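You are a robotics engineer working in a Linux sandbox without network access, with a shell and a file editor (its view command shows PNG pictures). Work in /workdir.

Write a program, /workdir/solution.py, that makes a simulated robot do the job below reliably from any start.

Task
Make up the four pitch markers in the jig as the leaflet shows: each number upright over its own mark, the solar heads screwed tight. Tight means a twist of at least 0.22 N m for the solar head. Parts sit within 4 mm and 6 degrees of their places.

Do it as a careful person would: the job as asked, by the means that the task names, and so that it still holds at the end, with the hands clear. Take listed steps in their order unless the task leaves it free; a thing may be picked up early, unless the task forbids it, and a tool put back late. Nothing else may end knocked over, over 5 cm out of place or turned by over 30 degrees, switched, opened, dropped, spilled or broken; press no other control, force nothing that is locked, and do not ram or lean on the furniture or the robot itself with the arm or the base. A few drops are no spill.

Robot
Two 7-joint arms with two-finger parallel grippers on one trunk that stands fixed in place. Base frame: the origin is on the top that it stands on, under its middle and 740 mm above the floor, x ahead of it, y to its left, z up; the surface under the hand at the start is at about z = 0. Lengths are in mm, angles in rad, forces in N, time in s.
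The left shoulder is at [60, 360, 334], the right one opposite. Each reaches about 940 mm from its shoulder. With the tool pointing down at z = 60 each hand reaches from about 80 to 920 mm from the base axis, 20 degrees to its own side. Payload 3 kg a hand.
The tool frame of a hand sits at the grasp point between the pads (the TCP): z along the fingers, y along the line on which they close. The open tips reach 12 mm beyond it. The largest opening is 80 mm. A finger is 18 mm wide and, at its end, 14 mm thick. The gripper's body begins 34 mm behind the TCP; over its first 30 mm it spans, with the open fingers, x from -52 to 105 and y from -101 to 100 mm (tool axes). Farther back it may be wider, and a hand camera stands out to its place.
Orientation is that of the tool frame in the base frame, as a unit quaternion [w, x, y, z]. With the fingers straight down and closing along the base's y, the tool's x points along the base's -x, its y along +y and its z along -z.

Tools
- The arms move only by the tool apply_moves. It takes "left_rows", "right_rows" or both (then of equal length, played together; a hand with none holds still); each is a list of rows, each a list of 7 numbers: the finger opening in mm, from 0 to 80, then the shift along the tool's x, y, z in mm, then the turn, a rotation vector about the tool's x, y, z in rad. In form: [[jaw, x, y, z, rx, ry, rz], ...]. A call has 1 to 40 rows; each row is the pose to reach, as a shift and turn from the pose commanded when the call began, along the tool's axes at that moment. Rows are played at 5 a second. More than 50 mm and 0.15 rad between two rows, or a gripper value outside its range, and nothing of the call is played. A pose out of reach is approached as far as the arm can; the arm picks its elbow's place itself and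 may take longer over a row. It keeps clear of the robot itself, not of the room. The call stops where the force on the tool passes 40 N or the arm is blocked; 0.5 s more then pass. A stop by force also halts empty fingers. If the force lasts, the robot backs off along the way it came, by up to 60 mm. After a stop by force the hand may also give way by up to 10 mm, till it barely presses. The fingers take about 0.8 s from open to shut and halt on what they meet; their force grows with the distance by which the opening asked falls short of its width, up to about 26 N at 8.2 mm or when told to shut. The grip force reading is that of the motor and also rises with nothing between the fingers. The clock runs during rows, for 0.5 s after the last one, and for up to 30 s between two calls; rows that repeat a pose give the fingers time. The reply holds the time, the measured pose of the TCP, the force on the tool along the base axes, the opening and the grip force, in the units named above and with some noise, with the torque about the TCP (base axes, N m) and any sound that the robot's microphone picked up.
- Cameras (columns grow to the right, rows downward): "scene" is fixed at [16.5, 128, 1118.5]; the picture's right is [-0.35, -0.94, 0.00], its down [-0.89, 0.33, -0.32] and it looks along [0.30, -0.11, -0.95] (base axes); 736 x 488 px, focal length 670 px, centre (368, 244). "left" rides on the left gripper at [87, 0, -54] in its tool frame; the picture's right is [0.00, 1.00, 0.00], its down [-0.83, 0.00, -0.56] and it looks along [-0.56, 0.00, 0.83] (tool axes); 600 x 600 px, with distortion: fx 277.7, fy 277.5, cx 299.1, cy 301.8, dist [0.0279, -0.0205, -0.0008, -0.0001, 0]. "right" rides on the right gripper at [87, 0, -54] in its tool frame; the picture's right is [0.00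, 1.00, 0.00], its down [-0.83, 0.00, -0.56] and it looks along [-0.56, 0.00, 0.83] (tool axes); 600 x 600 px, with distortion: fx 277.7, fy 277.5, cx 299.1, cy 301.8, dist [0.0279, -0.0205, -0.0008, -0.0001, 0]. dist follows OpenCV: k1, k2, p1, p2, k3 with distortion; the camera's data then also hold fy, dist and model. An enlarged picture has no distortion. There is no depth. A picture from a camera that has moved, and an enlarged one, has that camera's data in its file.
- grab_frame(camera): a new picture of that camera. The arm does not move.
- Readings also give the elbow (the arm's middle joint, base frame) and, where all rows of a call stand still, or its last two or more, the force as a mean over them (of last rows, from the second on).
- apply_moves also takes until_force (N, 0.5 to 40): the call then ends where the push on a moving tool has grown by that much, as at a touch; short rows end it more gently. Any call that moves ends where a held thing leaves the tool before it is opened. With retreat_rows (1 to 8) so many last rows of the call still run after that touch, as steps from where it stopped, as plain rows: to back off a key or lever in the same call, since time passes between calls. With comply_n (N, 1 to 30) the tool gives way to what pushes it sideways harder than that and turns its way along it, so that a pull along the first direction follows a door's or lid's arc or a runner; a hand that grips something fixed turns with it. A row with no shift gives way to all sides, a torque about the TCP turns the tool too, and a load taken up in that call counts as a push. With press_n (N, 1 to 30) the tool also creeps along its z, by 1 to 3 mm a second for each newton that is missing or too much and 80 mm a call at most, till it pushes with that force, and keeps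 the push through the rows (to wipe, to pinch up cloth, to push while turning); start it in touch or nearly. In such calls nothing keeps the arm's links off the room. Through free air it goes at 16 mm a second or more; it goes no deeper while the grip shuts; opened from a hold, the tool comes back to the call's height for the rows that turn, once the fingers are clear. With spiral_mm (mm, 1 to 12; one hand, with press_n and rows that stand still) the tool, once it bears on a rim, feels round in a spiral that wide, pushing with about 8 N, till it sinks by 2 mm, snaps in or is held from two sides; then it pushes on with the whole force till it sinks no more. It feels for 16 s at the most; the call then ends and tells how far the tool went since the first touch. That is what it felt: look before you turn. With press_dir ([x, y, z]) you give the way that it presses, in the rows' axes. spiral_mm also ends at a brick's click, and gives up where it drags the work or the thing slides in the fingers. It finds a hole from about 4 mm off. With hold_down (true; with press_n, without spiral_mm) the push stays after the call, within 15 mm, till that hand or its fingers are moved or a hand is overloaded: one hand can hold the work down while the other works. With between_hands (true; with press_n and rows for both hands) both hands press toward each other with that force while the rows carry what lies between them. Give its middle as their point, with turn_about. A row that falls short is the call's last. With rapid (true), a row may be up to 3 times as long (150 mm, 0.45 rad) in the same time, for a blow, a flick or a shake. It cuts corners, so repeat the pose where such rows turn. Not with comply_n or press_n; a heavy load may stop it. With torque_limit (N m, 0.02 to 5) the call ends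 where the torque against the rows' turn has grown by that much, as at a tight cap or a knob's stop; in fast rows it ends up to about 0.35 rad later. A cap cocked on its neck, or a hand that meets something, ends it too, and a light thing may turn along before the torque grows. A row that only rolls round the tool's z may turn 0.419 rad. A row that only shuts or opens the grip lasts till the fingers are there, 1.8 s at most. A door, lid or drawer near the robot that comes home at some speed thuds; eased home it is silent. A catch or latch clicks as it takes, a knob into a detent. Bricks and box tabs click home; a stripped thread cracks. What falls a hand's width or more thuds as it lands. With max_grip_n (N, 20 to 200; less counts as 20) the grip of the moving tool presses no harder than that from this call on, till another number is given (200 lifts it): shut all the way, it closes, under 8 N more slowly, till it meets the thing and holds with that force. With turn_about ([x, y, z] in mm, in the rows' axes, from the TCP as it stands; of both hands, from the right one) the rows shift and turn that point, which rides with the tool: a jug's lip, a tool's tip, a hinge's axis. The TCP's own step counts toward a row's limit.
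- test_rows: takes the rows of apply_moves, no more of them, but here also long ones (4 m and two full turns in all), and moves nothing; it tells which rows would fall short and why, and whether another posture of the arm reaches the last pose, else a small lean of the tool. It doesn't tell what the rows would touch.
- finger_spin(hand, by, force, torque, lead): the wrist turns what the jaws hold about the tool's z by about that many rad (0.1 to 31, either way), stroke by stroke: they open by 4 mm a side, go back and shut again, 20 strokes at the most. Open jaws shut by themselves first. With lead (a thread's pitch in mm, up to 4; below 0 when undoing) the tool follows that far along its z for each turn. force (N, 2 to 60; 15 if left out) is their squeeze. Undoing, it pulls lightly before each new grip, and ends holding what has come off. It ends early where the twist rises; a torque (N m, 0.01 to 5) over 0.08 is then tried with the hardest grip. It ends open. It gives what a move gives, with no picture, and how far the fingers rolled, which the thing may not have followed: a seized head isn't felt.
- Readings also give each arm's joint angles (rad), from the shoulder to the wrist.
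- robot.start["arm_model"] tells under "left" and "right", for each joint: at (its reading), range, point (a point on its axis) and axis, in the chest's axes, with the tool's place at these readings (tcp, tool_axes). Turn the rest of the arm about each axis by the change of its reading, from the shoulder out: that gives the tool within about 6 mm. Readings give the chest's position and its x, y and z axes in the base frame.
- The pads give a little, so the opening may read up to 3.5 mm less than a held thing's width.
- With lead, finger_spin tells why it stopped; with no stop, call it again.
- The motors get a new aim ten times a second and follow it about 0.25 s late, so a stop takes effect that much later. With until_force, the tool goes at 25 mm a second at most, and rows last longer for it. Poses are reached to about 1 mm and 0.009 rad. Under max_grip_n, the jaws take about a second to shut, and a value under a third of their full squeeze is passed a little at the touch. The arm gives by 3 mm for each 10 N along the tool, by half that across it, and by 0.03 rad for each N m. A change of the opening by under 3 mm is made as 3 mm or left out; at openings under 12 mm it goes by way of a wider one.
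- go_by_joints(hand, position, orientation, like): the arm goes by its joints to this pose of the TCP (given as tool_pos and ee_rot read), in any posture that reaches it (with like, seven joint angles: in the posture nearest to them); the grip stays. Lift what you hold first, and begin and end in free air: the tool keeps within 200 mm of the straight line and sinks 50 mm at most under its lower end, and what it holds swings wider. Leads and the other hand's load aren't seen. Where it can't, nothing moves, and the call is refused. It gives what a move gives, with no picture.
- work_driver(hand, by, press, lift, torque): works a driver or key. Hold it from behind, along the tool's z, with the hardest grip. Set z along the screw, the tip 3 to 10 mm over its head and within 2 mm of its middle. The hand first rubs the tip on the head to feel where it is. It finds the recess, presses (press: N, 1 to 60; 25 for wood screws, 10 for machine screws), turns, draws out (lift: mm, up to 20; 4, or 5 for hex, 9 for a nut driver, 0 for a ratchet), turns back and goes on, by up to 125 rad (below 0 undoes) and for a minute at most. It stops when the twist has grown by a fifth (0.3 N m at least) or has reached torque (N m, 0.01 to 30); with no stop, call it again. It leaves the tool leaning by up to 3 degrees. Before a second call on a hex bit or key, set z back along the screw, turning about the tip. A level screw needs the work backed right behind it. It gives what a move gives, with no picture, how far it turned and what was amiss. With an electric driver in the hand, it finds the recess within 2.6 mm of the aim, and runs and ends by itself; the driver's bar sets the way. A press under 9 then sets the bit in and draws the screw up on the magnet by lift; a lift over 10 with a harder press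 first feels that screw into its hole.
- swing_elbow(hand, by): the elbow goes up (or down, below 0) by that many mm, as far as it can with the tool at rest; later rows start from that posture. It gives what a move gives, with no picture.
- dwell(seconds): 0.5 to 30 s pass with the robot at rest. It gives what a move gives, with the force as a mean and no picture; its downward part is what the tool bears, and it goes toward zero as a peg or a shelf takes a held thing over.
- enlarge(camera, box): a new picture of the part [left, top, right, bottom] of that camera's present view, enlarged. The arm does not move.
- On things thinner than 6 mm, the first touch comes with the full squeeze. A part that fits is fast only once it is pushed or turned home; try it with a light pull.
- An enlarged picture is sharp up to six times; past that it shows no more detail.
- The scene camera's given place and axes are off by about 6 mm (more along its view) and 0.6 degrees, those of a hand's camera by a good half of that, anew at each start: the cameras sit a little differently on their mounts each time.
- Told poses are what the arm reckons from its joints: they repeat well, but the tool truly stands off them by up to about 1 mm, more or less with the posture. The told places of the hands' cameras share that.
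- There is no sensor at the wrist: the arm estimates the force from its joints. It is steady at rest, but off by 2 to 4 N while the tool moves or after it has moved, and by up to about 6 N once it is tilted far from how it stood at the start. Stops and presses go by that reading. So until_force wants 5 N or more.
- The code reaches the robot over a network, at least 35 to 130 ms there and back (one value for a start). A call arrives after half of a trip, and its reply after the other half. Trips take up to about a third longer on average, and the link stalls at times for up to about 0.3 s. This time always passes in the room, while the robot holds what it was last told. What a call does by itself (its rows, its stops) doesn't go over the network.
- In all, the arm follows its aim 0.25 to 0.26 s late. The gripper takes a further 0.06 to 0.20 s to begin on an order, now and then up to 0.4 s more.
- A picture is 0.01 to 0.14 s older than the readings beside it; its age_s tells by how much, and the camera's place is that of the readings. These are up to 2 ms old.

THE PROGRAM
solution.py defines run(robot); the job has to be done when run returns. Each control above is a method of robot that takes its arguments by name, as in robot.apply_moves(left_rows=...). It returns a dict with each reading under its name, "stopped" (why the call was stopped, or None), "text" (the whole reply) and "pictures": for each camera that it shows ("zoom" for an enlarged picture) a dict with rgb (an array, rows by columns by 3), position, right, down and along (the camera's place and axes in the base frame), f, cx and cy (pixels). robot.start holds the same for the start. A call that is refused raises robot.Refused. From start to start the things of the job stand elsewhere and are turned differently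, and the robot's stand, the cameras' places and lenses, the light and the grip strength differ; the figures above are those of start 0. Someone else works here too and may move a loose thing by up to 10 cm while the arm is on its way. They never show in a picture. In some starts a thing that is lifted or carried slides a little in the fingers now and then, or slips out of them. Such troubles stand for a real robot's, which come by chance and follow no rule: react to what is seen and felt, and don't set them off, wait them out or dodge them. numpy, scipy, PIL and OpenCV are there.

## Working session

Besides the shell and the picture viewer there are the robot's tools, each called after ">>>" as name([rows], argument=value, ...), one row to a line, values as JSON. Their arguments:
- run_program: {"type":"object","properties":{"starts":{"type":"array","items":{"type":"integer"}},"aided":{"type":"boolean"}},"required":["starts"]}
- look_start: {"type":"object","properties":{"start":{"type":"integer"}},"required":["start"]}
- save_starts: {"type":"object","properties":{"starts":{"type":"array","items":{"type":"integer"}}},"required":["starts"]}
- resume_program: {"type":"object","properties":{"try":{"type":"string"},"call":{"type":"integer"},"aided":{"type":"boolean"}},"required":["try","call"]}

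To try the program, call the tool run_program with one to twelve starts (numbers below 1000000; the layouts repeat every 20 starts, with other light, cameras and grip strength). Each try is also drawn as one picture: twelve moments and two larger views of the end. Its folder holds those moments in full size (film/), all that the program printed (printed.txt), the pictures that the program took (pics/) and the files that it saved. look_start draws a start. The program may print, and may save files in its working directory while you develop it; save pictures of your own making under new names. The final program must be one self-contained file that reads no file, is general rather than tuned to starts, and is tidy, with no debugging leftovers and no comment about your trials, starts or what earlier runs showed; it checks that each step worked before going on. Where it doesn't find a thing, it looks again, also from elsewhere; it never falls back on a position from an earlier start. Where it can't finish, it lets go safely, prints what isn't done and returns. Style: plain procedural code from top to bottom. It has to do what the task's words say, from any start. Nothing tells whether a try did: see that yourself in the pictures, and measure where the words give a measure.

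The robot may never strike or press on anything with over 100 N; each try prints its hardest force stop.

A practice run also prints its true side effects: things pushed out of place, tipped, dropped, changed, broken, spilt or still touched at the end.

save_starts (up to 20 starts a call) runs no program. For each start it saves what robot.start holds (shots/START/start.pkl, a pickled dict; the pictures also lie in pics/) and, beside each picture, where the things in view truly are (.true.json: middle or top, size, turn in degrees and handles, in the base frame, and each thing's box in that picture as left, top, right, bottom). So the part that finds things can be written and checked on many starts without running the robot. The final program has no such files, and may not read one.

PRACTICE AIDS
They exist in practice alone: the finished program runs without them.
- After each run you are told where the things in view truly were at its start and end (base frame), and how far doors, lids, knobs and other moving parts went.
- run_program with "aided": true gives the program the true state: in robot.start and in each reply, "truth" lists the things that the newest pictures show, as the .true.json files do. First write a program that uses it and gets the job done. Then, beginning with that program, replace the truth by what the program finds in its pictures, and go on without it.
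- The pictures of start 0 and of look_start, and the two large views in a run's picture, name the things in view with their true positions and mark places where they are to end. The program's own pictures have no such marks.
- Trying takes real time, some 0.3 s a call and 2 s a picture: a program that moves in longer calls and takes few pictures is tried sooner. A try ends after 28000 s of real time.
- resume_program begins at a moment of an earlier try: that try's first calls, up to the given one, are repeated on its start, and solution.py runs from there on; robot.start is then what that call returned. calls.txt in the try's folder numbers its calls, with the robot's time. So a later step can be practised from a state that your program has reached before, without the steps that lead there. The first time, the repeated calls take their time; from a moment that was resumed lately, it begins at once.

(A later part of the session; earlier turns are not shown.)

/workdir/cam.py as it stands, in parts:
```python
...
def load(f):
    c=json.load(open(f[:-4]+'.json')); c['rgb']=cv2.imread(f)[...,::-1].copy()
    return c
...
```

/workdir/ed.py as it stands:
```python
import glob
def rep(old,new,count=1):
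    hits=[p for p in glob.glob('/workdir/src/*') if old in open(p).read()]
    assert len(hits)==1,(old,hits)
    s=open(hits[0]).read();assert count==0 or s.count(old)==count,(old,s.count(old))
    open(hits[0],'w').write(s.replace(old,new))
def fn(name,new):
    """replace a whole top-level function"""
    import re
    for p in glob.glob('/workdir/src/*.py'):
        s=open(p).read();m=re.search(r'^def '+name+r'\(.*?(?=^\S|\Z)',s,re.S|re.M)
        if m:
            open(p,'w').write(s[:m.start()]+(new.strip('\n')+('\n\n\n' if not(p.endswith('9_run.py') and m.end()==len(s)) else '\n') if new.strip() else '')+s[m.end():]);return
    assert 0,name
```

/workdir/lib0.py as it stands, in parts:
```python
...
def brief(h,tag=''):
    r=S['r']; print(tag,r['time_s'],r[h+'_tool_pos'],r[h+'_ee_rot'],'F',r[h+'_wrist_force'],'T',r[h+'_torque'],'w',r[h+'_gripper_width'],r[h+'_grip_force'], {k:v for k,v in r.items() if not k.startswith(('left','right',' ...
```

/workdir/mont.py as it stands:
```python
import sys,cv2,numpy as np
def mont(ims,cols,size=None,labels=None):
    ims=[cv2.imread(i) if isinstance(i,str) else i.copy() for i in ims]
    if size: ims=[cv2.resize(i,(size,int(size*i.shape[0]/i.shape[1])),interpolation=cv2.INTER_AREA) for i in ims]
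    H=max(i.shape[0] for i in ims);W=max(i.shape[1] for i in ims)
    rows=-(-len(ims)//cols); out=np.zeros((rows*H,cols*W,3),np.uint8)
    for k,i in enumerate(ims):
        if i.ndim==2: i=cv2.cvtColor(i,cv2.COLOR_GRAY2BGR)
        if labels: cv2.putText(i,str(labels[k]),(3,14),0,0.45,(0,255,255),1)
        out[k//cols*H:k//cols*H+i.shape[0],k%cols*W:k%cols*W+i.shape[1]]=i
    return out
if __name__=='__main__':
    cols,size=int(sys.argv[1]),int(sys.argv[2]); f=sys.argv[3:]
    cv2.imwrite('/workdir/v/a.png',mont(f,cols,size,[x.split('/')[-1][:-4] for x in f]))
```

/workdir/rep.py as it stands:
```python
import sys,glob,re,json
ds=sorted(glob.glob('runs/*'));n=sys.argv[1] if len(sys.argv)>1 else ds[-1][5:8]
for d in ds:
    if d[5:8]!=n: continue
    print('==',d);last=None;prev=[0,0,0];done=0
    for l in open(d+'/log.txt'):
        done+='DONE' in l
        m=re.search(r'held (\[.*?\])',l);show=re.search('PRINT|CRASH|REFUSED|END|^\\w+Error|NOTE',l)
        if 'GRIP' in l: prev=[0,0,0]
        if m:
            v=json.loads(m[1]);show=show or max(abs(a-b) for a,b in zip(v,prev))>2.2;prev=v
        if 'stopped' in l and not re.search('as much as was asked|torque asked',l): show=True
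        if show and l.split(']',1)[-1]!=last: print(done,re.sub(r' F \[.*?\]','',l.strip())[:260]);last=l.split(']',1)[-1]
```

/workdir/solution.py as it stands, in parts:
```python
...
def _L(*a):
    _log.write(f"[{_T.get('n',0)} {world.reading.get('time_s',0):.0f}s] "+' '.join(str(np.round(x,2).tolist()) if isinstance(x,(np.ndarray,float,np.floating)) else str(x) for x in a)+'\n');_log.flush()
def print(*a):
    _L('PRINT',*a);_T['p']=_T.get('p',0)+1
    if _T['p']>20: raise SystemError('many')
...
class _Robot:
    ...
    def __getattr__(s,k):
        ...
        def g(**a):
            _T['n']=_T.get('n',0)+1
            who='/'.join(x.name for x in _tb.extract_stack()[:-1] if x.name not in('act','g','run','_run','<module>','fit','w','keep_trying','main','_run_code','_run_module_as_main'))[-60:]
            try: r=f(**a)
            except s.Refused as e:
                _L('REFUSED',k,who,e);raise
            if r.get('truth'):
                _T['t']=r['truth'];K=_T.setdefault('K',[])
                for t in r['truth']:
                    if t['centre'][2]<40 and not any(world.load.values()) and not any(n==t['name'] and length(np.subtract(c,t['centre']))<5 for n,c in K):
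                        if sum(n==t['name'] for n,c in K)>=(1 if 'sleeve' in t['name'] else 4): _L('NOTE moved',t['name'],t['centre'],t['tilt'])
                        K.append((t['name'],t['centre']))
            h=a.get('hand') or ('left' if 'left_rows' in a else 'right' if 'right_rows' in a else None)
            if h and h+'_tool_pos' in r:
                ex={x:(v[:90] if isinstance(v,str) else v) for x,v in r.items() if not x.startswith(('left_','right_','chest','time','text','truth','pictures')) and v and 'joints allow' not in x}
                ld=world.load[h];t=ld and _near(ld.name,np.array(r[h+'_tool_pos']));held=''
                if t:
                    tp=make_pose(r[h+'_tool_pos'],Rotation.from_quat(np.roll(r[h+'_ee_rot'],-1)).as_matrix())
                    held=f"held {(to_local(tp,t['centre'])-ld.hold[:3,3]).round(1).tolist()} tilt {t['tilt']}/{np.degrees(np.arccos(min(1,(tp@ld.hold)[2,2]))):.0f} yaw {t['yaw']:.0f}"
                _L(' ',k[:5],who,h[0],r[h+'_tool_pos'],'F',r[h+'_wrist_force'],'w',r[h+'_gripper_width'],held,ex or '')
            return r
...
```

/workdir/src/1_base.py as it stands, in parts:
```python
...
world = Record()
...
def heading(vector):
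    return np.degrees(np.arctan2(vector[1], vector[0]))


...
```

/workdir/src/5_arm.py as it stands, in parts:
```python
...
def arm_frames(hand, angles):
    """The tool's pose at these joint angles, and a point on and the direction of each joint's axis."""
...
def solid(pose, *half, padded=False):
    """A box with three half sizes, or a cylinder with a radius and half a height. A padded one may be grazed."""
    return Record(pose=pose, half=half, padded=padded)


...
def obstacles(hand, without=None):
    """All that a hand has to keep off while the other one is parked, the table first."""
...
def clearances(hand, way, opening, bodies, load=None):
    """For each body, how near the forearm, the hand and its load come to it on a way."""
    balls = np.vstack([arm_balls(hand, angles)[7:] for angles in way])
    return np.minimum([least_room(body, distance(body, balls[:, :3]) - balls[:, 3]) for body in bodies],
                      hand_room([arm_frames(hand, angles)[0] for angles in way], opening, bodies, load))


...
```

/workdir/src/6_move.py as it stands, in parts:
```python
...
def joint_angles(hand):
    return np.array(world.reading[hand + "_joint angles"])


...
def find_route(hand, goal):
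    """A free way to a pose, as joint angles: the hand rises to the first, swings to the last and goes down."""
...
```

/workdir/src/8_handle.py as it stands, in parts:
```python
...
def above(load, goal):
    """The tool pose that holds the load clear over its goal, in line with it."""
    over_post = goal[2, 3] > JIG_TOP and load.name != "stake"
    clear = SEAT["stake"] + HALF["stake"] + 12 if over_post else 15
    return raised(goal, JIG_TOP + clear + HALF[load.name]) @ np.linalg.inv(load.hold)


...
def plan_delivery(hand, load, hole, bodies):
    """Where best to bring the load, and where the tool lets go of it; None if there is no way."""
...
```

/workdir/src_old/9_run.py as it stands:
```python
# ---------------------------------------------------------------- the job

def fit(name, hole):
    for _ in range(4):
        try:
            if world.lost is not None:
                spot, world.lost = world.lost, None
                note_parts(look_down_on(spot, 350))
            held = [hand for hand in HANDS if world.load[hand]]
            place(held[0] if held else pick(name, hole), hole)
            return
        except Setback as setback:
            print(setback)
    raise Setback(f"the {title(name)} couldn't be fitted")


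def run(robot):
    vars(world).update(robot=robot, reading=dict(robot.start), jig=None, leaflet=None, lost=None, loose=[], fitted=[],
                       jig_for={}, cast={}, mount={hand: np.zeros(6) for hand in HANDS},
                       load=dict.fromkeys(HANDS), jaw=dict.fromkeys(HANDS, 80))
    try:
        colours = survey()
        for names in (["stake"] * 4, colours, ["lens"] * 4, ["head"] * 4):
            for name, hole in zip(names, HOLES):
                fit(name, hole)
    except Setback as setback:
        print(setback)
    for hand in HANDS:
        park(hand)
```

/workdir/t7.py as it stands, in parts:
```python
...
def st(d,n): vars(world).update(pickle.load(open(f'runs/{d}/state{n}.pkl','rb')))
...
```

>>> run_program(starts=[25,28,29,30,31,32,33], aided=true)

```text
start 25: the program ran to its end; ended at 1215 s after 468 calls; force stops 0; side effects: none; picture: runs/026_start25/film.png
truly, at the start (base frame, mm): marker stake middle [444.0, 426.0, 28.0], turned -85.0 degrees; green number sleeve middle [515.0, -249.0, 25.0], turned -180.0 degrees; marker lens middle [133.0, -118.0, 14.0], turned 96.0 degrees; marker stake middle [448.0, 376.0, 28.0], turned -85.0 degrees; blue number sleeve middle [192.0, 138.0, 25.0], turned -66.0 degrees; marker lens middle [452.0, -247.0, 14.0], turned 109.0 degrees; marker stake middle [453.0, 326.0, 28.0], turned -85.0 degrees; red number sleeve middle [475.0, -10.0, 25.0], turned 95.0 degrees; marker lens middle [368.0, -298.0, 14.0], turned -11.0 degrees; marker stake middle [458.0, 277.0, 28.0], turned -85.0 degrees; yellow number sleeve middle [125.0, -187.0, 25.0], turned 67.0 degrees; marker lens middle [305.0, -156.0, 14.0], turned -98.0 degrees; solar head middle [256.0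, -305.0, 9.0], turned -140.0 degrees; solar head middle [531.0, -125.0, 9.0], turned -145.0 degrees; solar head middle [225.0, -420.0, 9.0], turned 122.0 degrees; solar head middle [515.0, -366.0, 9.0], turned -30.0 degrees
truly, at the end (base frame, mm): green number sleeve middle [374.0, 115.0, 80.0], turned 147.0 degrees; marker lens middle [374.0, -155.0, 119.0], turned -120.0 degrees; blue number sleeve middle [374.0, 25.0, 80.0], turned -91.0 degrees; marker lens middle [375.0, 25.0, 119.0], turned 167.0 degrees; red number sleeve middle [375.0, -65.0, 80.0], turned 148.0 degrees; marker lens middle [374.0, -65.0, 119.0], turned 84.0 degrees; yellow number sleeve middle [374.0, -155.0, 80.0], turned 32.0 degrees; marker lens middle [374.0, 115.0, 119.0], turned -43.0 degrees; solar head middle [374.0, 25.0, 142.0], turned 163.0 degrees; solar head middle [374.0, 115.0, 142.0], turned -163.0 degrees; solar head middle [374.0, -155.0, 142.0], turned 44.0 degrees; solar head middle [374.0, -65.0, 142.0], turned -4.0 degrees

start 28: the program ran to its end; ended at 132 s after 73 calls; force stops 0; side effects: wm stake1 is still touched; picture: runs/026_start28/film.png
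truly, at the start (base frame, mm): marker stake middle [298.0, 336.0, 28.0], turned -129.0 degrees; green number sleeve middle [203.0, -196.0, 25.0], turned -158.0 degrees; marker lens middle [283.0, -116.0, 14.0], turned -38.0 degrees; marker stake middle [266.0, 298.0, 28.0], turned -129.0 degrees; blue number sleeve middle [503.0, 156.0, 25.0], turned -146.0 degrees; marker lens middle [449.0, 79.0, 14.0], turned -64.0 degrees; marker stake middle [235.0, 259.0, 28.0], turned -129.0 degrees; red number sleeve middle [464.0, -220.0, 25.0], turned 167.0 degrees; marker lens middle [141.0, -75.0, 14.0], turned -178.0 degrees; marker stake middle [203.0, 220.0, 28.0], turned -129.0 degrees; yellow number sleeve middle [183.0, 60.0, 25.0], turned -108.0 degrees; marker lens middle [404.0, -308.0, 14.0], turned -28.0 degrees; solar head middle [264.0, -338.0, 9.0], turned -39.0 degrees; solar head middle [550.0, -294.0, 9.0], turned -95.0 degrees; solar head middle [488.0, -13.0, 9.0], turned -79.0 degrees; solar head middle [443.0, -107.0, 9.0], turned 84.0 degrees
truly, at the end (base frame, mm): marker stake middle [298.0, 336.0, 28.0], turned -129.0 degrees; green number sleeve middle [203.0, -196.0, 25.0], turned -158.0 degrees; marker lens middle [283.0, -116.0, 14.0], turned -38.0 degrees; marker stake middle [266.0, 298.0, 138.0], turned -129.0 degrees; blue number sleeve middle [503.0, 156.0, 25.0], turned -146.0 degrees; marker lens middle [449.0, 79.0, 14.0], turned -64.0 degrees; marker stake middle [235.0, 259.0, 28.0], turned -129.0 degrees; red number sleeve middle [464.0, -220.0, 25.0], turned 167.0 degrees; marker lens middle [141.0, -75.0, 14.0], turned -178.0 degrees; marker stake middle [203.0, 220.0, 28.0], turned -129.0 degrees; yellow number sleeve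 middle [183.0, 60.0, 25.0], turned -108.0 degrees; marker lens middle [404.0, -308.0, 14.0], turned -28.0 degrees; solar head middle [264.0, -338.0, 9.0], turned -39.0 degrees; solar head middle [550.0, -294.0, 9.0], turned -95.0 degrees; solar head middle [488.0, -13.0, 9.0], turned -79.0 degrees; solar head middle [443.0, -107.0, 9.0], turned 84.0 degrees
CRASH

start 29: the program ran to its end; ended at 1281 s after 460 calls; force stops 0; side effects: none; picture: runs/026_start29/film.png
truly, at the start (base frame, mm): marker stake middle [443.0, 323.0, 28.0], turned -95.0 degrees; green number sleeve middle [114.0, -121.0, 25.0], turned -39.0 degrees; marker lens middle [426.0, -456.0, 14.0], turned -129.0 degrees; marker stake middle [438.0, 273.0, 28.0], turned -95.0 degrees; blue number sleeve middle [202.0, 121.0, 25.0], turned -48.0 degrees; marker lens middle [89.0, -228.0, 14.0], turned 58.0 degrees; marker stake middle [434.0, 223.0, 28.0], turned -95.0 degrees; red number sleeve middle [263.0, -353.0, 25.0], turned 33.0 degrees; marker lens middle [436.0, -182.0, 14.0], turned 99.0 degrees; marker stake middle [430.0, 173.0, 28.0], turned -95.0 degrees; yellow number sleeve middle [198.0, -64.0, 25.0], turned -51.0 degrees; marker lens middle [343.0, -459.0, 14.0], turned -105.0 degrees; solar head middle [211.0, -224.0, 9.0], turned -5.0 degrees; solar head middle [528.0, -313.0, 9.0], turned -92.0 degrees; solar head middle [389.0, -321.0, 9.0], turned -85.0 degrees; solar head middle [441.0, -548.0, 9.0], turned -141.0 degrees
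truly, at the end (base frame, mm): marker stake middle [324.0, -205.0, 73.0], turned 90.0 degrees; green number sleeve middle [323.0, 65.0, 80.0], turned 151.0 degrees; marker lens middle [324.0, -205.0, 119.0], turned -68.0 degrees; marker stake middle [324.0, -115.0, 73.0], turned 87.0 degrees; blue number sleeve middle [324.0, -25.0, 80.0], turned -91.0 degrees; marker lens middle [324.0, -25.0, 119.0], turned -3.0 degrees; red number sleeve middle [324.0, -115.0, 80.0], turned 148.0 degrees; marker lens middle [324.0, 65.0, 119.0], turned -143.0 degrees; yellow number sleeve middle [324.0, -206.0, 80.0], turned 33.0 degrees; marker lens middle [324.0, -115.0, 119.0], turned -106.0 degrees; solar head middle [324.0, 65.0, 142.0], turned 101.0 degrees; solar head middle [324.0, -115.0, 142.0], turned -113.0 degrees; solar head middle [324.0, -25.0, 142.0], turned -42.0 degrees; solar head middle [324.0, -205.0, 142.0], turned -133.0 degrees

start 30: the program ran to its end; ended at 136 s after 78 calls; force stops 0; side effects: wm stake1 is still touched; picture: runs/026_start30/film.png
truly, at the start (base frame, mm): marker stake middle [309.0, 349.0, 28.0], turned -125.0 degrees; green number sleeve middle [233.0, 115.0, 25.0], turned 130.0 degrees; marker lens middle [144.0, -162.0, 14.0], turned 163.0 degrees; marker stake middle [281.0, 308.0, 28.0], turned -125.0 degrees; blue number sleeve middle [264.0, -43.0, 25.0], turned 9.0 degrees; marker lens middle [313.0, -334.0, 14.0], turned -66.0 degrees; marker stake middle [253.0, 267.0, 28.0], turned -125.0 degrees; red number sleeve middle [496.0, 101.0, 25.0], turned -90.0 degrees; marker lens middle [608.0, -201.0, 14.0], turned 113.0 degrees; marker stake middle [224.0, 225.0, 28.0], turned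 -125.0 degrees; yellow number sleeve middle [479.0, 305.0, 25.0], turned 51.0 degrees; marker lens middle [340.0, -120.0, 14.0], turned 7.0 degrees; solar head middle [385.0, -195.0, 9.0], turned -82.0 degrees; solar head middle [487.0, -32.0, 9.0], turned 103.0 degrees; solar head middle [412.0, -334.0, 9.0], turned 89.0 degrees; solar head middle [522.0, -352.0, 9.0], turned -156.0 degrees
truly, at the end (base frame, mm): marker stake middle [309.0, 349.0, 28.0], turned -125.0 degrees; green number sleeve middle [233.0, 115.0, 25.0], turned 130.0 degrees; marker lens middle [144.0, -162.0, 14.0], turned 163.0 degrees; marker stake middle [289.0, 319.0, 197.0], turned -124.0 degrees; blue number sleeve middle [264.0, -43.0, 25.0], turned 9.0 degrees; marker lens middle [313.0, -334.0, 14.0], turned -66.0 degrees; marker stake middle [253.0, 267.0, 28.0], turned -125.0 degrees; red number sleeve middle [496.0, 101.0, 25.0], turned -90.0 degrees; marker lens middle [608.0, -201.0, 14.0], turned 113.0 degrees; marker stake middle [224.0, 225.0, 28.0], turned -125.0 degrees; yellow number sleeve middle [479.0, 305.0, 25.0], turned 51.0 degrees; marker lens middle [340.0, -120.0, 14.0], turned 7.0 degrees; solar head middle [385.0, -195.0, 9.0], turned -82.0 degrees; solar head middle [487.0, -32.0, 9.0], turned 103.0 degrees; solar head middle [412.0, -334.0, 9.0], turned 89.0 degrees; solar head middle [522.0, -352.0, 9.0], turned -156.0 degrees
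CRASH

start 31: the program ran to its end; ended at 1100 s after 413 calls; force stops 0; side effects: none; picture: runs/026_start31/film.png
truly, at the start (base frame, mm): marker stake middle [331.0, 525.0, 28.0], turned -101.0 degrees; green number sleeve middle [98.0, -72.0, 25.0], turned 175.0 degrees; marker lens middle [426.0, -263.0, 14.0], turned 150.0 degrees; marker stake middle [321.0, 476.0, 28.0], turned -101.0 degrees; blue number sleeve middle [279.0, 238.0, 25.0], turned -165.0 degrees; marker lens middle [536.0, -358.0, 14.0], turned 43.0 degrees; marker stake middle [312.0, 427.0, 28.0], turned -101.0 degrees; red number sleeve middle [487.0, 109.0, 25.0], turned -17.0 degrees; marker lens middle [439.0, 25.0, 14.0], turned 14.0 degrees; marker stake middle [303.0, 378.0, 28.0], turned -101.0 degrees; yellow number sleeve middle [210.0, 140.0, 25.0], turned 47.0 degrees; marker lens middle [510.0, 15.0, 14.0], turned -153.0 degrees; solar head middle [234.0, -342.0, 9.0], turned -131.0 degrees; solar head middle [301.0, -117.0, 9.0], turned -113.0 degrees; solar head middle [248.0, 55.0, 9.0], turned 80.0 degrees; solar head middle [507.0, -113.0, 9.0], turned 174.0 degrees
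truly, at the end (base frame, mm): marker stake middle [374.0, -55.0, 73.0], turned -4.0 degrees; green number sleeve middle [375.0, 216.0, 80.0], turned -90.0 degrees; marker lens middle [374.0, 35.0, 119.0], turned -174.0 degrees; marker stake middle [374.0, 35.0, 73.0], turned 86.0 degrees; blue number sleeve middle [374.0, 125.0, 80.0], turned -89.0 degrees; marker lens middle [374.0, -55.0, 119.0], turned 59.0 degrees; marker stake middle [374.0, 125.0, 73.0], turned -3.0 degrees; red number sleeve middle [375.0, 35.0, 80.0], turned -96.0 degrees; marker lens middle [375.0, 216.0, 119.0], turned 31.0 degrees; marker stake middle [374.0, 216.0, 73.0], turned 90.0 degrees; yellow number sleeve middle [374.0, -55.0, 80.0], turned 28.0 degrees; marker lens middle [374.0, 125.0, 119.0], turned -156.0 degrees; solar head middle [374.0, -55.0, 142.0], turned 151.0 degrees; solar head middle [374.0, 125.0, 142.0], turned 13.0 degrees; solar head middle [374.0, 216.0, 142.0], turned 67.0 degrees; solar head middle [374.0, 35.0, 142.0], turned -103.0 degrees

start 32: the program ran to its end; ended at 1170 s after 438 calls; force stops 0; side effects: none; picture: runs/026_start32/film.png
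truly, at the start (base frame, mm): marker stake middle [458.0, 461.0, 28.0], turned -83.0 degrees; green number sleeve middle [311.0, -163.0, 25.0], turned 84.0 degrees; marker lens middle [223.0, 21.0, 14.0], turned 55.0 degrees; marker stake middle [465.0, 412.0, 28.0], turned -83.0 degrees; blue number sleeve middle [528.0, 106.0, 25.0], turned 31.0 degrees; marker lens middle [305.0, -48.0, 14.0], turned -109.0 degrees; marker stake middle [471.0, 362.0, 28.0], turned -83.0 degrees; red number sleeve middle [117.0, 18.0, 25.0], turned 56.0 degrees; marker lens middle [458.0, 187.0, 14.0], turned 79.0 degrees; marker stake middle [477.0, 313.0, 28.0], turned -83.0 degrees; yellow number sleeve middle [477.0, -64.0, 25.0], turned 37.0 degrees; marker lens middle [411.0, -385.0, 14.0], turned -88.0 degrees; solar head middle [227.0, -132.0, 9.0], turned -178.0 degrees; solar head middle [341.0, -237.0, 9.0], turned 102.0 degrees; solar head middle [74.0, -211.0, 9.0], turned -124.0 degrees; solar head middle [477.0, -271.0, 9.0], turned -127.0 degrees
truly, at the end (base frame, mm): green number sleeve middle [374.0, 216.0, 80.0], turned 26.0 degrees; marker lens middle [374.0, 35.0, 119.0], turned -49.0 degrees; blue number sleeve middle [374.0, 125.0, 80.0], turned 34.0 degrees; marker lens middle [374.0, 125.0, 119.0], turned 110.0 degrees; red number sleeve middle [374.0, 35.0, 80.0], turned -91.0 degrees; marker lens middle [374.0, 215.0, 119.0], turned -85.0 degrees; yellow number sleeve middle [374.0, -55.0, 80.0], turned 147.0 degrees; marker lens middle [374.0, -55.0, 119.0], turned -137.0 degrees; solar head middle [374.0, 215.0, 142.0], turned -90.0 degrees; solar head middle [374.0, 125.0, 142.0], turned 135.0 degrees; solar head middle [374.0, -55.0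, 142.0], turned -142.0 degrees; solar head middle [374.0, 35.0, 142.0], turned -98.0 degrees

start 33: the program ran to its end; ended at 1136 s after 437 calls; force stops 0; side effects: none; picture: runs/026_start33/film.png
truly, at the start (base frame, mm): marker stake middle [317.0, 457.0, 28.0], turned -56.0 degrees; green number sleeve middle [450.0, -35.0, 25.0], turned 172.0 degrees; marker lens middle [186.0, -233.0, 14.0], turned -6.0 degrees; marker stake middle [345.0, 416.0, 28.0], turned -56.0 degrees; blue number sleeve middle [105.0, -187.0, 25.0], turned 124.0 degrees; marker lens middle [554.0, -331.0, 14.0], turned -60.0 degrees; marker stake middle [374.0, 375.0, 28.0], turned -56.0 degrees; red number sleeve middle [189.0, -80.0, 25.0], turned 150.0 degrees; marker lens middle [520.0, -135.0, 14.0], turned -88.0 degrees; marker stake middle [402.0, 333.0, 28.0], turned -56.0 degrees; yellow number sleeve middle [412.0, -123.0, 25.0], turned -156.0 degrees; marker lens middle [581.0, -223.0, 14.0], turned -8.0 degrees; solar head middle [425.0, -223.0, 9.0], turned 40.0 degrees; solar head middle [228.0, -398.0, 9.0], turned -25.0 degrees; solar head middle [325.0, -381.0, 9.0], turned -16.0 degrees; solar head middle [466.0, -430.0, 9.0], turned -164.0 degrees
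truly, at the end (base frame, mm): marker stake middle [324.0, -105.0, 73.0], turned 0.0 degrees; green number sleeve middle [324.0, 166.0, 80.0], turned 146.0 degrees; marker lens middle [324.0, 75.0, 119.0], turned -53.0 degrees; marker stake middle [324.0, -15.0, 73.0], turned -4.0 degrees; blue number sleeve middle [324.0, 75.0, 80.0], turned 147.0 degrees; marker lens middle [324.0, -105.0, 119.0], turned -40.0 degrees; red number sleeve middle [324.0, -15.0, 80.0], turned -92.0 degrees; yellow number sleeve middle [324.0, -105.0, 80.0], turned -88.0 degrees; marker lens middle [324.0, -15.0, 119.0], turned -29.0 degrees; solar head middle [324.0, 165.0, 142.0], turned 100.0 degrees; solar head middle [324.0, -15.0, 142.0], turned -25.0 degrees; solar head middle [324.0, 75.0, 142.0], turned 52.0 degrees; solar head middle [324.0, -105.0, 142.0], turned -157.0 degrees
```

```bash
cd /workdir; python3 rep.py | cut -c1-200
```

```text
== runs/026_start25
0 [69 131s] NOTE moved marker lens [239.0, 0.0, 14.0] 0
7 [220 426s] REFUSED go_by_joints pick/approach/travel/go_to it found no way there; nothing moved
7 [220 426s] PRINT a move was refused: it found no way there; nothing moved
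7 [221 426s] REFUSED go_by_joints pick/approach/travel/go_to it found no way there; nothing moved
7 [221 426s] PRINT a move was refused: it found no way there; nothing moved
7 [223 434s] REFUSED go_by_joints pick/approach/travel/go_to it found no way there; nothing moved
7 [223 434s] PRINT a move was refused: it found no way there; nothing moved
7 [224 434s] REFUSED go_by_joints pick/approach/travel/go_to it found no way there; nothing moved
7 [224 434s] PRINT a move was refused: it found no way there; nothing moved
7 [236 455s]   go_by put/carry/travel/go_to l [419.9, 300.7, 424.1] w 42.6 held [-0.3, -0.8, 2.2] tilt 12/15 yaw -123
8 [251 486s] NOTE moved marker lens [165.0, -21.0, 14.0] 0
8 [252 488s] NOTE moved marker lens [157.0, -23.0, 14.0] 0
9 [287 554s]   apply pick/arrive/glide l [133.8, -118.0, 74.0] w 10.6 held [13.3, 6.8, 47.9] tilt 0/0 yaw 80 {'stopped': 'stopped in row 5 (left hand): the held thing left the tool; the commanded pose
9 [287 556s] PRINT the lens slipped out of the fingers
9 [288 556s] NOTE moved marker lens [132.0, -125.0, 14.0] 0
10 [322 622s]   go_by put/carry/travel/go_to l [374.0, -64.3, 199.8] w 38.6 held [-0.4, -0.7, 3.1] tilt 1/0 yaw 88
16 [468 1215s] END 175.93
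== runs/026_start28
0 [60 118s] REFUSED go_by_joints put/carry/travel/go_to it found no way there; nothing moved
0 [60 118s] PRINT a move was refused: it found no way there; nothing moved
0 [61 118s] REFUSED go_by_joints put/carry/travel/go_to it found no way there; nothing moved
0 [61 118s] PRINT a move was refused: it found no way there; nothing moved
0 [62 118s] REFUSED go_by_joints put/carry/travel/go_to it found no way there; nothing moved
0 [62 118s] PRINT a move was refused: it found no way there; nothing moved
0 [63 118s] REFUSED go_by_joints put/carry/travel/go_to it found no way there; nothing moved
0 [63 118s] PRINT a move was refused: it found no way there; nothing moved
0 [64 118s] REFUSED go_by_joints put/carry/travel/go_to it found no way there; nothing moved
0 [64 118s] PRINT a move was refused: it found no way there; nothing moved
0 [65 118s] REFUSED go_by_joints put/carry/travel/go_to it found no way there; nothing moved
0 [65 118s] PRINT a move was refused: it found no way there; nothing moved
0 [66 118s] REFUSED go_by_joints put/carry/travel/go_to it found no way there; nothing moved
0 [66 118s] PRINT a move was refused: it found no way there; nothing moved
0 [67 118s] REFUSED go_by_joints put/carry/travel/go_to it found no way there; nothing moved
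0 [67 118s] PRINT a move was refused: it found no way there; nothing moved
0 [68 118s] REFUSED go_by_joints put/carry/travel/go_to it found no way there; nothing moved
0 [68 118s] PRINT a move was refused: it found no way there; nothing moved
0 [69 118s] REFUSED go_by_joints put/carry/travel/go_to it found no way there; nothing moved
0 [69 118s] PRINT a move was refused: it found no way there; nothing moved
0 [70 118s] REFUSED go_by_joints put/carry/travel/go_to it found no way there; nothing moved
0 [70 118s] PRINT a move was refused: it found no way there; nothing moved
0 [71 118s] REFUSED go_by_joints put/carry/travel/go_to it found no way there; nothing moved
0 [71 118s] PRINT a move was refused: it found no way there; nothing moved
0 [72 118s] REFUSED go_by_joints put/carry/travel/go_to it found no way there; nothing moved
0 [72 118s] PRINT a move was refused: it found no way there; nothing moved
0 [73 118s] REFUSED go_by_joints put/carry/travel/go_to it found no way there; nothing moved
0 [73 118s] PRINT a move was refused: it found no way there; nothing moved
0 [73 118s] PRINT not done: the stake of marker 1 from the left
0 [73 118s] PRINT not done: the stake of marker 2 from the left
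0 [73 118s] PRINT not done: the stake of marker 3 from the left
0 [73 118s] PRINT not done: the stake of marker 4 from the left
0 [73 118s] PRINT not done: the sleeve 11 of marker 1 from the left
0 [73 118s] PRINT not done: the sleeve 12 of marker 2 from the left
0 [73 118s] PRINT not done: the sleeve 13 of marker 3 from the left
0 [73 118s] CRASH Traceback (most recent call last):
0 SystemError: many
0 [73 118s] END 54.68
== runs/026_start29
0 [52 68s] REFUSED go_by_joints move_aside/pick/approach/travel/go_to it found no way there; nothing moved
0 [52 68s] PRINT a move was refused: it found no way there; nothing moved
0 [53 68s] REFUSED go_by_joints move_aside/pick/approach/travel/go_to it found no way there; nothing moved
0 [53 68s] PRINT a move was refused: it found no way there; nothing moved
0 [54 68s] REFUSED go_by_joints move_aside/pick/approach/travel/go_to it found no way there; nothing moved
0 [54 68s] PRINT a move was refused: it found no way there; nothing moved
0 [55 68s] REFUSED go_by_joints move_aside/pick/approach/travel/go_to it found no way there; nothing moved
0 [55 68s] PRINT a move was refused: it found no way there; nothing moved
0 [56 68s] REFUSED go_by_joints move_aside/pick/approach/travel/go_to it found no way there; nothing moved
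0 [56 68s] PRINT a move was refused: it found no way there; nothing moved
0 [57 68s] REFUSED go_by_joints move_aside/pick/approach/travel/go_to it found no way there; nothing moved
0 [57 68s] PRINT a move was refused: it found no way there; nothing moved
0 [58 68s] REFUSED go_by_joints move_aside/pick/approach/travel/go_to it found no way there; nothing moved
0 [58 68s] PRINT a move was refused: it found no way there; nothing moved
0 [59 68s] REFUSED go_by_joints move_aside/pick/approach/travel/go_to it found no way there; nothing moved
0 [59 68s] PRINT a move was refused: it found no way there; nothing moved
0 [60 68s] REFUSED go_by_joints move_aside/pick/approach/travel/go_to it found no way there; nothing moved
0 [60 68s] PRINT a move was refused: it found no way there; nothing moved
0 [61 68s] REFUSED go_by_joints move_aside/pick/approach/travel/go_to it found no way there; nothing moved
0 [61 68s] PRINT a move was refused: it found no way there; nothing moved
0 [62 68s] REFUSED go_by_joints move_aside/pick/approach/travel/go_to it found no way there; nothing moved
0 [62 68s] PRINT a move was refused: it found no way there; nothing moved
0 [63 68s] REFUSED go_by_joints move_aside/pick/approach/travel/go_to it found no way there; nothing moved
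0 [63 68s] PRINT a move was refused: it found no way there; nothing moved
0 [64 68s] REFUSED go_by_joints move_aside/pick/approach/travel/go_to it found no way there; nothing moved
0 [64 68s] PRINT a move was refused: it found no way there; nothing moved
0 [65 68s] REFUSED go_by_joints move_aside/pick/approach/travel/go_to it found no way there; nothing moved
0 [65 68s] PRINT a move was refused: it found no way there; nothing moved
4 [148 334s] PRINT the left hand fell short: out of reach
4 [158 354s]   apply pick/arrive/glide l [113.7, -121.0, 96.9] w 42.8 held [0.3, 0.6, 2.6] tilt 1/1 yaw -41 {'head pan, tilt': [-0.058, 1.154]}
7 [229 494s]   apply put/carry/travel/go_to/arrive/glide l [323.8, -204.4, 201.2] w 42.8 held [0.4, 0.1, 3.7] tilt 0/0 yaw 25 {'head pan, tilt': [-0.058, 1.154]}
9 [263 562s] PRINT the left hand fell short: out of reach
9 [267 573s] REFUSED go_by_joints pick/approach/travel/go_to it found no way there; nothing moved
9 [267 573s] PRINT a move was refused: it found no way there; nothing moved
10 [300 643s]   go_by put/carry/travel/go_to r [324.3, -115.3, 199.6] w 38.9 held [0.8, -0.2, 2.8] tilt 1/0 yaw -102 {'head pan, tilt': [-0.058, 1.154]}
11 [316 679s] NOTE moved marker lens [387.0, -393.0, 14.0] 0
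11 [322 691s] PRINT the fingers didn't close on the lens
16 [460 1281s] END 280.56
== runs/026_start30
0 [65 128s] REFUSED go_by_joints put/carry/travel/go_to it found no way there; nothing moved
0 [65 128s] PRINT a move was refused: it found no way there; nothing moved
0 [66 128s] REFUSED go_by_joints put/carry/travel/go_to it found no way there; nothing moved
0 [66 128s] PRINT a move was refused: it found no way there; nothing moved
0 [67 128s] REFUSED go_by_joints put/carry/travel/go_to it found no way there; nothing moved
0 [67 128s] PRINT a move was refused: it found no way there; nothing moved
0 [68 128s] REFUSED go_by_joints put/carry/travel/go_to it found no way there; nothing moved
0 [68 128s] PRINT a move was refused: it found no way there; nothing moved
0 [69 128s] REFUSED go_by_joints put/carry/travel/go_to it found no way there; nothing moved
0 [69 128s] PRINT a move was refused: it found no way there; nothing moved
0 [70 128s] REFUSED go_by_joints put/carry/travel/go_to it found no way there; nothing moved
0 [70 128s] PRINT a move was refused: it found no way there; nothing moved
0 [71 128s] REFUSED go_by_joints put/carry/travel/go_to it found no way there; nothing moved
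0 [71 128s] PRINT a move was refused: it found no way there; nothing moved
0 [72 128s] REFUSED go_by_joints put/carry/travel/go_to it found no way there; nothing moved
0 [72 128s] PRINT a move was refused: it found no way there; nothing moved
0 [73 128s] REFUSED go_by_joints put/carry/travel/go_to it found no way there; nothing moved
0 [73 128s] PRINT a move was refused: it found no way there; nothing moved
0 [74 128s] REFUSED go_by_joints put/carry/travel/go_to it found no way there; nothing moved
0 [74 128s] PRINT a move was refused: it found no way there; nothing moved
0 [75 128s] REFUSED go_by_joints put/carry/travel/go_to it found no way there; nothing moved
0 [75 128s] PRINT a move was refused: it found no way there; nothing moved
0 [76 128s] REFUSED go_by_joints put/carry/travel/go_to it found no way there; nothing moved
0 [76 128s] PRINT a move was refused: it found no way there; nothing moved
0 [77 128s] REFUSED go_by_joints put/carry/travel/go_to it found no way there; nothing moved
0 [77 128s] PRINT a move was refused: it found no way there; nothing moved
0 [78 128s] REFUSED go_by_joints put/carry/travel/go_to it found no way there; nothing moved
0 [78 128s] PRINT a move was refused: it found no way there; nothing moved
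0 [78 128s] PRINT not done: the stake of marker 1 from the left
0 [78 128s] PRINT not done: the stake of marker 2 from the left
0 [78 128s] PRINT not done: the stake of marker 3 from the left
0 [78 128s] PRINT not done: the stake of marker 4 from the left
0 [78 128s] PRINT not done: the sleeve 11 of marker 1 from the left
0 [78 128s] PRINT not done: the sleeve 12 of marker 2 from the left
0 [78 128s] PRINT not done: the sleeve 13 of marker 3 from the left
0 [78 128s] CRASH Traceback (most recent call last):
0 SystemError: many
0 [78 128s] END 52.51
== runs/026_start31
14 [364 841s]   apply pick/arrive/glide l [513.8, -111.5, 62.6] w 53.0 held [-6.2, -0.7, -0.2] tilt 1/1 yaw 174
14 [371 853s]   apply put/feel_in/press_down l [371.3, 38.2, 150.7] w 52.8 held [-5.3, -0.3, -0.1] tilt 1/0 yaw -89 {'stopped': 'stopped in row 8 (left hand): it sank and bears again, or is held from 
15 [391 980s]   apply pick/arrive/glide l [239.2, -342.1, 67.3] w 52.5 held [-2.6, -1.0, 1.2] tilt 1/1 yaw -130
16 [413 1100s] END 158.31
== runs/026_start32
0 [71 144s] NOTE moved marker lens [240.0, 139.0, 14.0] 0
11 [314 638s]   go_by put/carry/travel/go_to r [373.7, -55.8, 200.1] w 38.5 held [-0.1, -0.5, 4.0] tilt 0/0 yaw -132
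16 [438 1170s] END 155.82
== runs/026_start33
5 [154 308s] REFUSED go_by_joints pick/approach/travel/go_to it found no way there; nothing moved
5 [154 308s] PRINT a move was refused: it found no way there; nothing moved
5 [155 308s] REFUSED go_by_joints pick/approach/travel/go_to it found no way there; nothing moved
5 [155 308s] PRINT a move was refused: it found no way there; nothing moved
6 [195 384s] PRINT the sleeve 13 sits the wrong way round
9 [258 504s] REFUSED go_by_joints pick/approach/travel/go_to it found no way there; nothing moved
9 [258 504s] PRINT a move was refused: it found no way there; nothing moved
13 [358 752s]   apply pick/arrive/glide l [325.7, -379.0, 64.2] w 52.5 held [-3.0, -0.0, -0.1] tilt 1/0 yaw -16
16 [437 1136s] END 153.3
```

```bash
cd /workdir; export OMP_NUM_THREADS=1; cat > rep.py <<'E'
import sys,glob,re,json
ds=sorted(glob.glob('runs/*'));n=sys.argv[1] if len(sys.argv)>1 else ds[-1][5:8]
for d in ds:
    if d[5:8]!=n: continue
    print('==',d);last=None;prev=[0,0,0];done=0
    for l in open(d+'/log.txt'):
        done+='DONE' in l
        if 'not done' in l: l='[] PRINT not done'
        m=re.search(r'held (\[.*?\])',l);show=re.search('PRINT|CRASH|END|^\\w+Error|NOTE',l)
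        if 'GRIP' in l: prev=[0,0,0]
        if m:
            v=json.loads(m[1]);show=show or max(abs(a-b) for a,b in zip(v,prev))>2.5;prev=v
        if 'stopped' in l and not re.search('as much as was asked|torque asked',l): show=True
        if show and l.split(']',1)[-1]!=last: print('\n',done,re.sub(r" F \[.*?\]|'head pan, tilt': \[.*?\]|stopped in row \d+ \(\w+ hand\): |\.0\b",'',re.sub(' +',' ',l.strip()))[:170],end='');last=l.split(']',1)[-1]
        elif show: print('+',end='')
    print()
E
python3 - <<'E'
from ed import *
rep("'truth','pictures'))","'truth','pictures','head pan'))")
rep("_L('REFUSED',k,who,e)","_L('REFUSED',k,who,e,a.get('hand'),a.get('hand') and joint_angles(a['hand']),np.array(a.get('like',0.)),np.array(a.get('position',0.)))")
E
grep -m1 -B7 REFUSED runs/026_start28/log.txt | cut -c1-150;  grep -m1 -B2 REFUSED runs/026_start29/log.txt | cut -c1-150; grep -h "fell short" -B2 runs/026_start29/log.txt | sed 's/ F \[[^]]*\]//' | cut -c1-330; python3 - <<'E'
import pickle,numpy as np
for k in (0,9):
    s=pickle.load(open(f'/workdir/shots/{k}/start.pkl','rb'));print([x for x in s if not x.startswith(('left','right'))],s['pictures']['scene']['position'])
for k,v in s['arm_model']['left'].items(): print(k,np.round(v,2).tolist())
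E
```

```text
[54 104s]   SEE stake:0.87/0.7 stake:0.76/0.3 stake:0.74/0.6 stake:0.73/0.5
[54 104s] GRIP stake [266.62, 298.18, 28.0] [0.78, -0.63, -0.0] ('left', -39, 0.5, 30, 20.2) 4.53
[55 104s]   apply pick/arrive/glide l [265.7, 299.0, 61.8] F [0.8, 1.1, 0.4] w 29.8  
[56 111s]   apply pick/arrive/glide l [266.3, 298.5, 30.7] F [0.3, 1.8, 1.3] w 29.8  
[57 113s]   apply pick/set_jaw l [266.3, 298.5, 30.7] F [0.4, 1.9, 1.2] w 15.0  
[58 114s]   apply pick/arrive/glide l [265.8, 297.7, 79.7] F [0.2, 1.3, -1.1] w 15.0 held [-0.1, -0.4, -0.1] tilt 90/90 yaw -129 
[59 116s]   apply put/carry/travel/go_to/glide l [265.2, 298.1, 140.8] F [1.2, 0.1, -0.9] w 15.0 held [-0.3, 0.5, -0.0] tilt 90/90 yaw -129 
[60 118s] REFUSED go_by_joints put/carry/travel/go_to it found no way there; nothing moved
[51 68s] GRIP lens [87.73, -229.16, 14.0] [0.0, 0.0, 1.0] ('left', -135, -0.61, 46.6, 12.2) 4.19
[51 68s] GRIP lens [87.73, -229.16, 14.0] [0.0, 0.0, 1.0] ('left', -135, -0.61, 46.6, 12.2) 4.15
[52 68s] REFUSED go_by_joints move_aside/pick/approach/travel/go_to it found no way there; nothing moved
[147 331s]   go_by pick/approach/travel/go_to l [112.9, -121.6, 420.0] w 79.9  {'head pan, tilt': [-0.058, 1.154]}
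[148 332s]   apply pick/approach/travel/go_to/arrive/glide l [112.9, -121.4, 341.8] w 79.9  {'left hand out of reach, approached as far as the arm can': 'row 3 (row 3: the arm would meet the other arm; short by 5.0 mm and 0.0 rad)', 'head pan, tilt': [-0.058, 1.154]}
[148 334s] PRINT the left hand fell short: out of reach
--
[149 334s]   go_by pick/approach/travel/go_to l [112.5, -121.5, 339.3] w 79.9  {'head pan, tilt': [-0.058, 1.154]}
[150 338s]   apply pick/approach/travel/go_to/arrive/glide l [112.3, -121.2, 338.9] w 79.9  {'left hand out of reach, approached as far as the arm can': 'row 1 (row 1: the arm would meet the other arm; short by 27.0 mm and 0.0 rad)', 'head pan, tilt': [-0.058, 1.154]}
[150 339s] PRINT the left hand fell short: out of reach
--
[262 558s]   go_by pick/approach/travel/go_to l [159.8, -178.5, 200.3] w 79.9  {'head pan, tilt': [-0.058, 1.154]}
[263 561s]   apply pick/approach/travel/go_to/arrive/glide l [92.2, -225.1, 95.4] w 79.9  {'left hand out of reach, approached as far as the arm can': "row 5 (row 5: the arm would meet the robot's body; short by 3.0 mm and 0.0 rad)", 'head pan, tilt': [-0.058, 1.154]}
[263 562s] PRINT the left hand fell short: out of reach
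['stopped', 'text', 'time_s', 'chest position', 'chest axes', 'pictures', 'arm_model'] [  16.5  128.  1118.5]
['stopped', 'text', 'time_s', 'chest position', 'chest axes', 'pictures', 'arm_model'] [  78.5  -31.8 1141.4]
at [0.14, 0.09, 0.08, 2.0, -0.01, 1.05, 0.23]
range [[-2.86, 2.86], [-1.73, 1.73], [-2.86, 2.86], [0.1, 3.04], [-2.86, 2.86], [-0.58, 3.12], [-3.65, 2.08]]
point [[60.0, 360.0, 0.0], [60.0, 360.0, 0.0], [88.5, 356.0, 314.7], [168.6, 337.7, 307.2], [532.8, 253.8, 186.5], [532.8, 253.8, 186.5], [618.5, 233.9, 79.5]]
axis [[0.0, 0.0, -1.0], [0.14, 0.99, 0.0], [-0.09, 0.01, -1.0], [0.22, 0.98, -0.01], [-0.84, 0.2, 0.5], [0.23, 0.97, 0.0], [-0.0, -0.0, 1.0]]Traceback (most recent call last):
  File "<stdin>", line 4, in <module>
    return _wrapfunc(a, 'round', decimals=decimals, out=out)
    return _wrapit(obj, method, *args, **kwds)
    result = getattr(arr, method)(*args, **kwds)
numpy._core._exceptions._UFuncOutputCastingError: Cannot cast ufunc 'multiply' output from dtype('float64') to dtype('bool') with casting rule 'same_kind'
```

```bash
cd /workdir; ls runs/026_start28/film | tail -3; grep -B14 -A22 "wrong way" runs/026_start33/log.txt | sed 's/ F \[[^]]*\]//' | cut -c1-135
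```

```text
09_118s.png
10_125s.png
11_132s.png
[178 353s]   apply pick/approach/travel/go_to/arrive/glide l [188.5, -80.0, 116.3] w 80.0  
[180 355s]   SEE red:0.93/0.9 lens:0.76/0.8
[180 355s] GRIP red [189.42, -79.17, 25.0] [-0.0, 0.0, 1.0] ('left', -150, -0.0, 57.6, 0.3) 1.79
[181 355s]   apply pick/arrive/glide l [189.6, -79.3, 76.5] w 57.9  
[182 359s]   apply pick/arrive/glide l [189.7, -79.3, 45.9] w 57.9  
[183 361s]   apply pick/set_jaw l [189.7, -79.3, 45.9] w 42.6  
[184 363s]   apply pick/arrive/glide l [188.9, -78.7, 95.7] w 42.6 held [0.1, 0.5, -0.2] tilt 0/0 yaw 150 
[185 364s]   apply put/carry/travel/go_to/glide l [188.9, -78.0, 260.1] w 42.6 held [-0.2, 1.1, 0.2] tilt 0/0 yaw 150 
[186 367s]   go_by put/carry/travel/go_to l [323.3, -13.4, 259.9] w 42.6 held [-0.7, 0.1, -0.0] tilt 0/0 yaw -89 
[187 370s]   apply put/carry/travel/go_to/arrive/glide l [323.6, -15.0, 202.1] w 42.6 held [-0.6, -0.4, 0.2] tilt 0/0 yaw -88 
[190 373s]   apply put/glide l [324.0, -14.3, 112.8] w 42.6 held [-1.1, 0.0, -0.1] tilt 0/0 yaw -87 
[191 378s]   apply put/set_jaw l [324.0, -14.3, 112.7] w 57.4  
[192 380s]   apply put/glide l [323.9, -13.9, 162.6] w 57.4  
[193 381s]   apply put/set_jaw l [323.9, -13.9, 162.6] w 79.5  
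[195 384s] PRINT the sleeve 13 sits the wrong way round
[195 384s] STEP red -45
[195 384s] GRIP red [323.58, -14.62, 80.54] [0.0, 0.0, 1.0] ('left', -138, -0.0, 57.6, 9.1) 3.47
[196 384s]   go_by pick/approach/travel/go_to l [323.7, -14.9, 183.4] w 79.5  
[198 392s]   SEE yellow:0.92/0.8 red:0.73/0.9 head:0.89/0.5 lens:0.74/1.6 head:0.70/2.8
[198 392s] GRIP red [323.83, -14.34, 80.54] [0.0, 0.0, 1.0] ('left', -138, -0.0, 57.6, 7.2) 3.51
[199 392s]   apply pick/arrive/glide l [323.7, -14.0, 144.7] w 57.4  
[200 398s]   apply pick/arrive/glide l [323.7, -14.1, 112.7] w 57.4  
[201 400s]   apply pick/set_jaw l [323.5, -14.1, 112.7] w 42.2  
[202 402s]   apply pick/arrive/glide l [324.0, -14.8, 213.0] w 42.2 held [-0.4, -0.2, -0.2] tilt 0/0 yaw -83 
[203 404s]   go_by put/carry/travel/go_to l [323.2, -14.6, 212.5] w 42.2 held [-0.6, -0.2, 0.3] tilt 0/0 yaw -89 
[206 406s]   apply put/glide l [323.5, -14.5, 112.7] w 42.1 held [0.1, 0.1, 0.5] tilt 0/0 yaw -88 
[207 413s]   apply put/set_jaw l [323.5, -14.5, 112.6] w 57.1  
[208 414s]   apply put/glide l [323.4, -14.3, 162.7] w 57.1  
[209 415s]   apply put/set_jaw l [323.4, -14.3, 162.6] w 80.0  
[211 418s] DONE red -45 ([0.4, -0.2, 0.0], -88.0, 0) [1.0, 2.0, 2.0]
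[211 418s] STEP yellow -135
[211 418s] GRIP yellow [411.39, -123.51, 25.0] [-0.0, -0.0, 1.0] ('left', -180, -0.0, 57.6, 2.1) 2.14
[212 418s]   apply pick/approach/travel/go_to/glide l [323.1, -13.7, 199.9] w 80.0  
[213 422s]   go_by pick/approach/travel/go_to l [411.6, -123.2, 200.0] w 80.0  
[214 423s]   apply pick/approach/travel/go_to/arrive/glide l [411.3, -123.5, 115.8] w 80.0  
[216 426s]   SEE yellow:0.87/0.9 head:0.99/0.6 lens:0.87/0.3 head:0.87/2.8 lens:0.70/1.9
[216 426s] GRIP yellow [411.08, -123.07, 25.0] [-0.0, -0.0, 1.0] ('left', -180, -0.0, 57.6, 0.2) 2.17
```

```bash
cd /workdir; export OMP_NUM_THREADS=1; cat t7.py | head -20; ls runs/026_start28/*.pkl runs/026_start30/*.pkl; cat > t20.py <<'E'
from off import *
for d,k in (('026_start28',8),('026_start30',10)):
    f=sorted(glob.glob(f'runs/{d}/state*.pkl'),key=lambda s:int(s.split('state')[1][:-4]))[1]
    vars(world).update(pickle.load(open(f,'rb')));world.robot=Record(start=pickle.load(open(f'shots/{k}/start.pkl','rb')));world.failed=[]
    h='left';ld=world.load[h];B=obstacles(h);plan=plan_delivery(h,ld,135,B);st=find_route(h,above(ld,plan.goal))
    print(d,heading(plan.release[:3,1])-90,np.round(st,2))
    hard=[solid(b.pose,*b.half) for b in B]
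    for a in np.linspace(st[0],st[1],12):
        r=clearances(h,[a],15,hard,ld);print(np.round(arm_frames(h,a)[0][:3,3]),r.argmin(),round(r.min()),end='; ')
E
python3 t20.py
```

```text
from off import *
def why(hand,pose,opening,bodies,load=None):
    q=solve_arm(hand,pose)
    if q is None: return 'noIK'
    return [(i,round(c,1),b.half) for i,b in enumerate(bodies) if (c:=clearance(hand,q,opening,[b],load))<8]
def st(d,n): vars(world).update(pickle.load(open(f'runs/{d}/state{n}.pkl','rb')))
if __name__=='__main__':
    st('012_start1',113);p=[p for p in world.loose if p.name=='stake'][0];g=next(grips(p))[0]
    print(world.leaflet[:3,3],heading(world.leaflet[:3,0]),why('left',g,30,obstacles('left',p)),why('left',shifted(g,70*Z),30,obstacles('left',p)))
    q=solve_arm('left',g);B=arm_balls('left',q);print((distance(fixtures()[-1],B[:,:3])-B[:,3]).round(),to_local(fixtures()[-1].pose,B[-8:,:3]).round())
runs/026_start28/state51.pkl
runs/026_start28/state60.pkl
runs/026_start28/state61.pkl
runs/026_start28/state62.pkl
runs/026_start28/state63.pkl
runs/026_start28/state64.pkl
runs/026_start28/state65.pkl
runs/026_start28/state66.pkl
runs/026_start28/state67.pkl
runs/026_start28/state68.pkl
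runs/026_start28/state69.pkl
runs/026_start28/state70.pkl
runs/026_start28/state71.pkl
runs/026_start28/state72.pkl
runs/026_start28/views.pkl
runs/026_start30/state56.pkl
runs/026_start30/state65.pkl
runs/026_start30/state66.pkl
runs/026_start30/state67.pkl
runs/026_start30/state68.pkl
runs/026_start30/state69.pkl
runs/026_start30/state70.pkl
runs/026_start30/state71.pkl
runs/026_start30/state72.pkl
runs/026_start30/state73.pkl
runs/026_start30/state74.pkl
runs/026_start30/state75.pkl
runs/026_start30/state76.pkl
runs/026_start30/state77.pkl
runs/026_start30/views.pkl
026_start28 -89.9881407720225 [[ 0.41 -0.32 -0.02  2.96 -0.18  1.02 -0.16]
 [ 0.01 -0.01  0.    2.82  1.39  1.08 -2.76]]
[265. 298. 140.] 4 6; [259. 289. 137.] 4 9; [256. 278. 134.] 4 13; [256. 266. 132.] 4 16; [260. 254. 132.] 4 20; [267. 242. 132.] 4 24; [278. 232. 133.] 4 27; [292. 223. 134.] 4 28; [309. 217. 135.] 4 30; [329. 214. 137.] 4 33; [351. 214. 139.] 6 19; [374. 218. 140.] 6 19; 026_start30 -104.72899203918632 [[ 0.14 -0.5   0.    2.9   0.12  1.1  -0.57]
 [-0.12  0.04  0.    2.67  1.12  1.48 -2.74]]
[308. 307. 200.] 4 28; [304. 299. 196.] 4 32; [301. 290. 193.] 4 35; [301. 281. 191.] 4 40; [302. 271. 190.] 0 40; [306. 261. 190.] 0 40; [312. 251. 190.] 0 40; [320. 242. 192.] 0 40; [330. 233. 193.] 0 40; [343. 226. 196.] 0 40; [358. 221. 198.] 0 40; [375. 218. 200.] 0 40; 
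```

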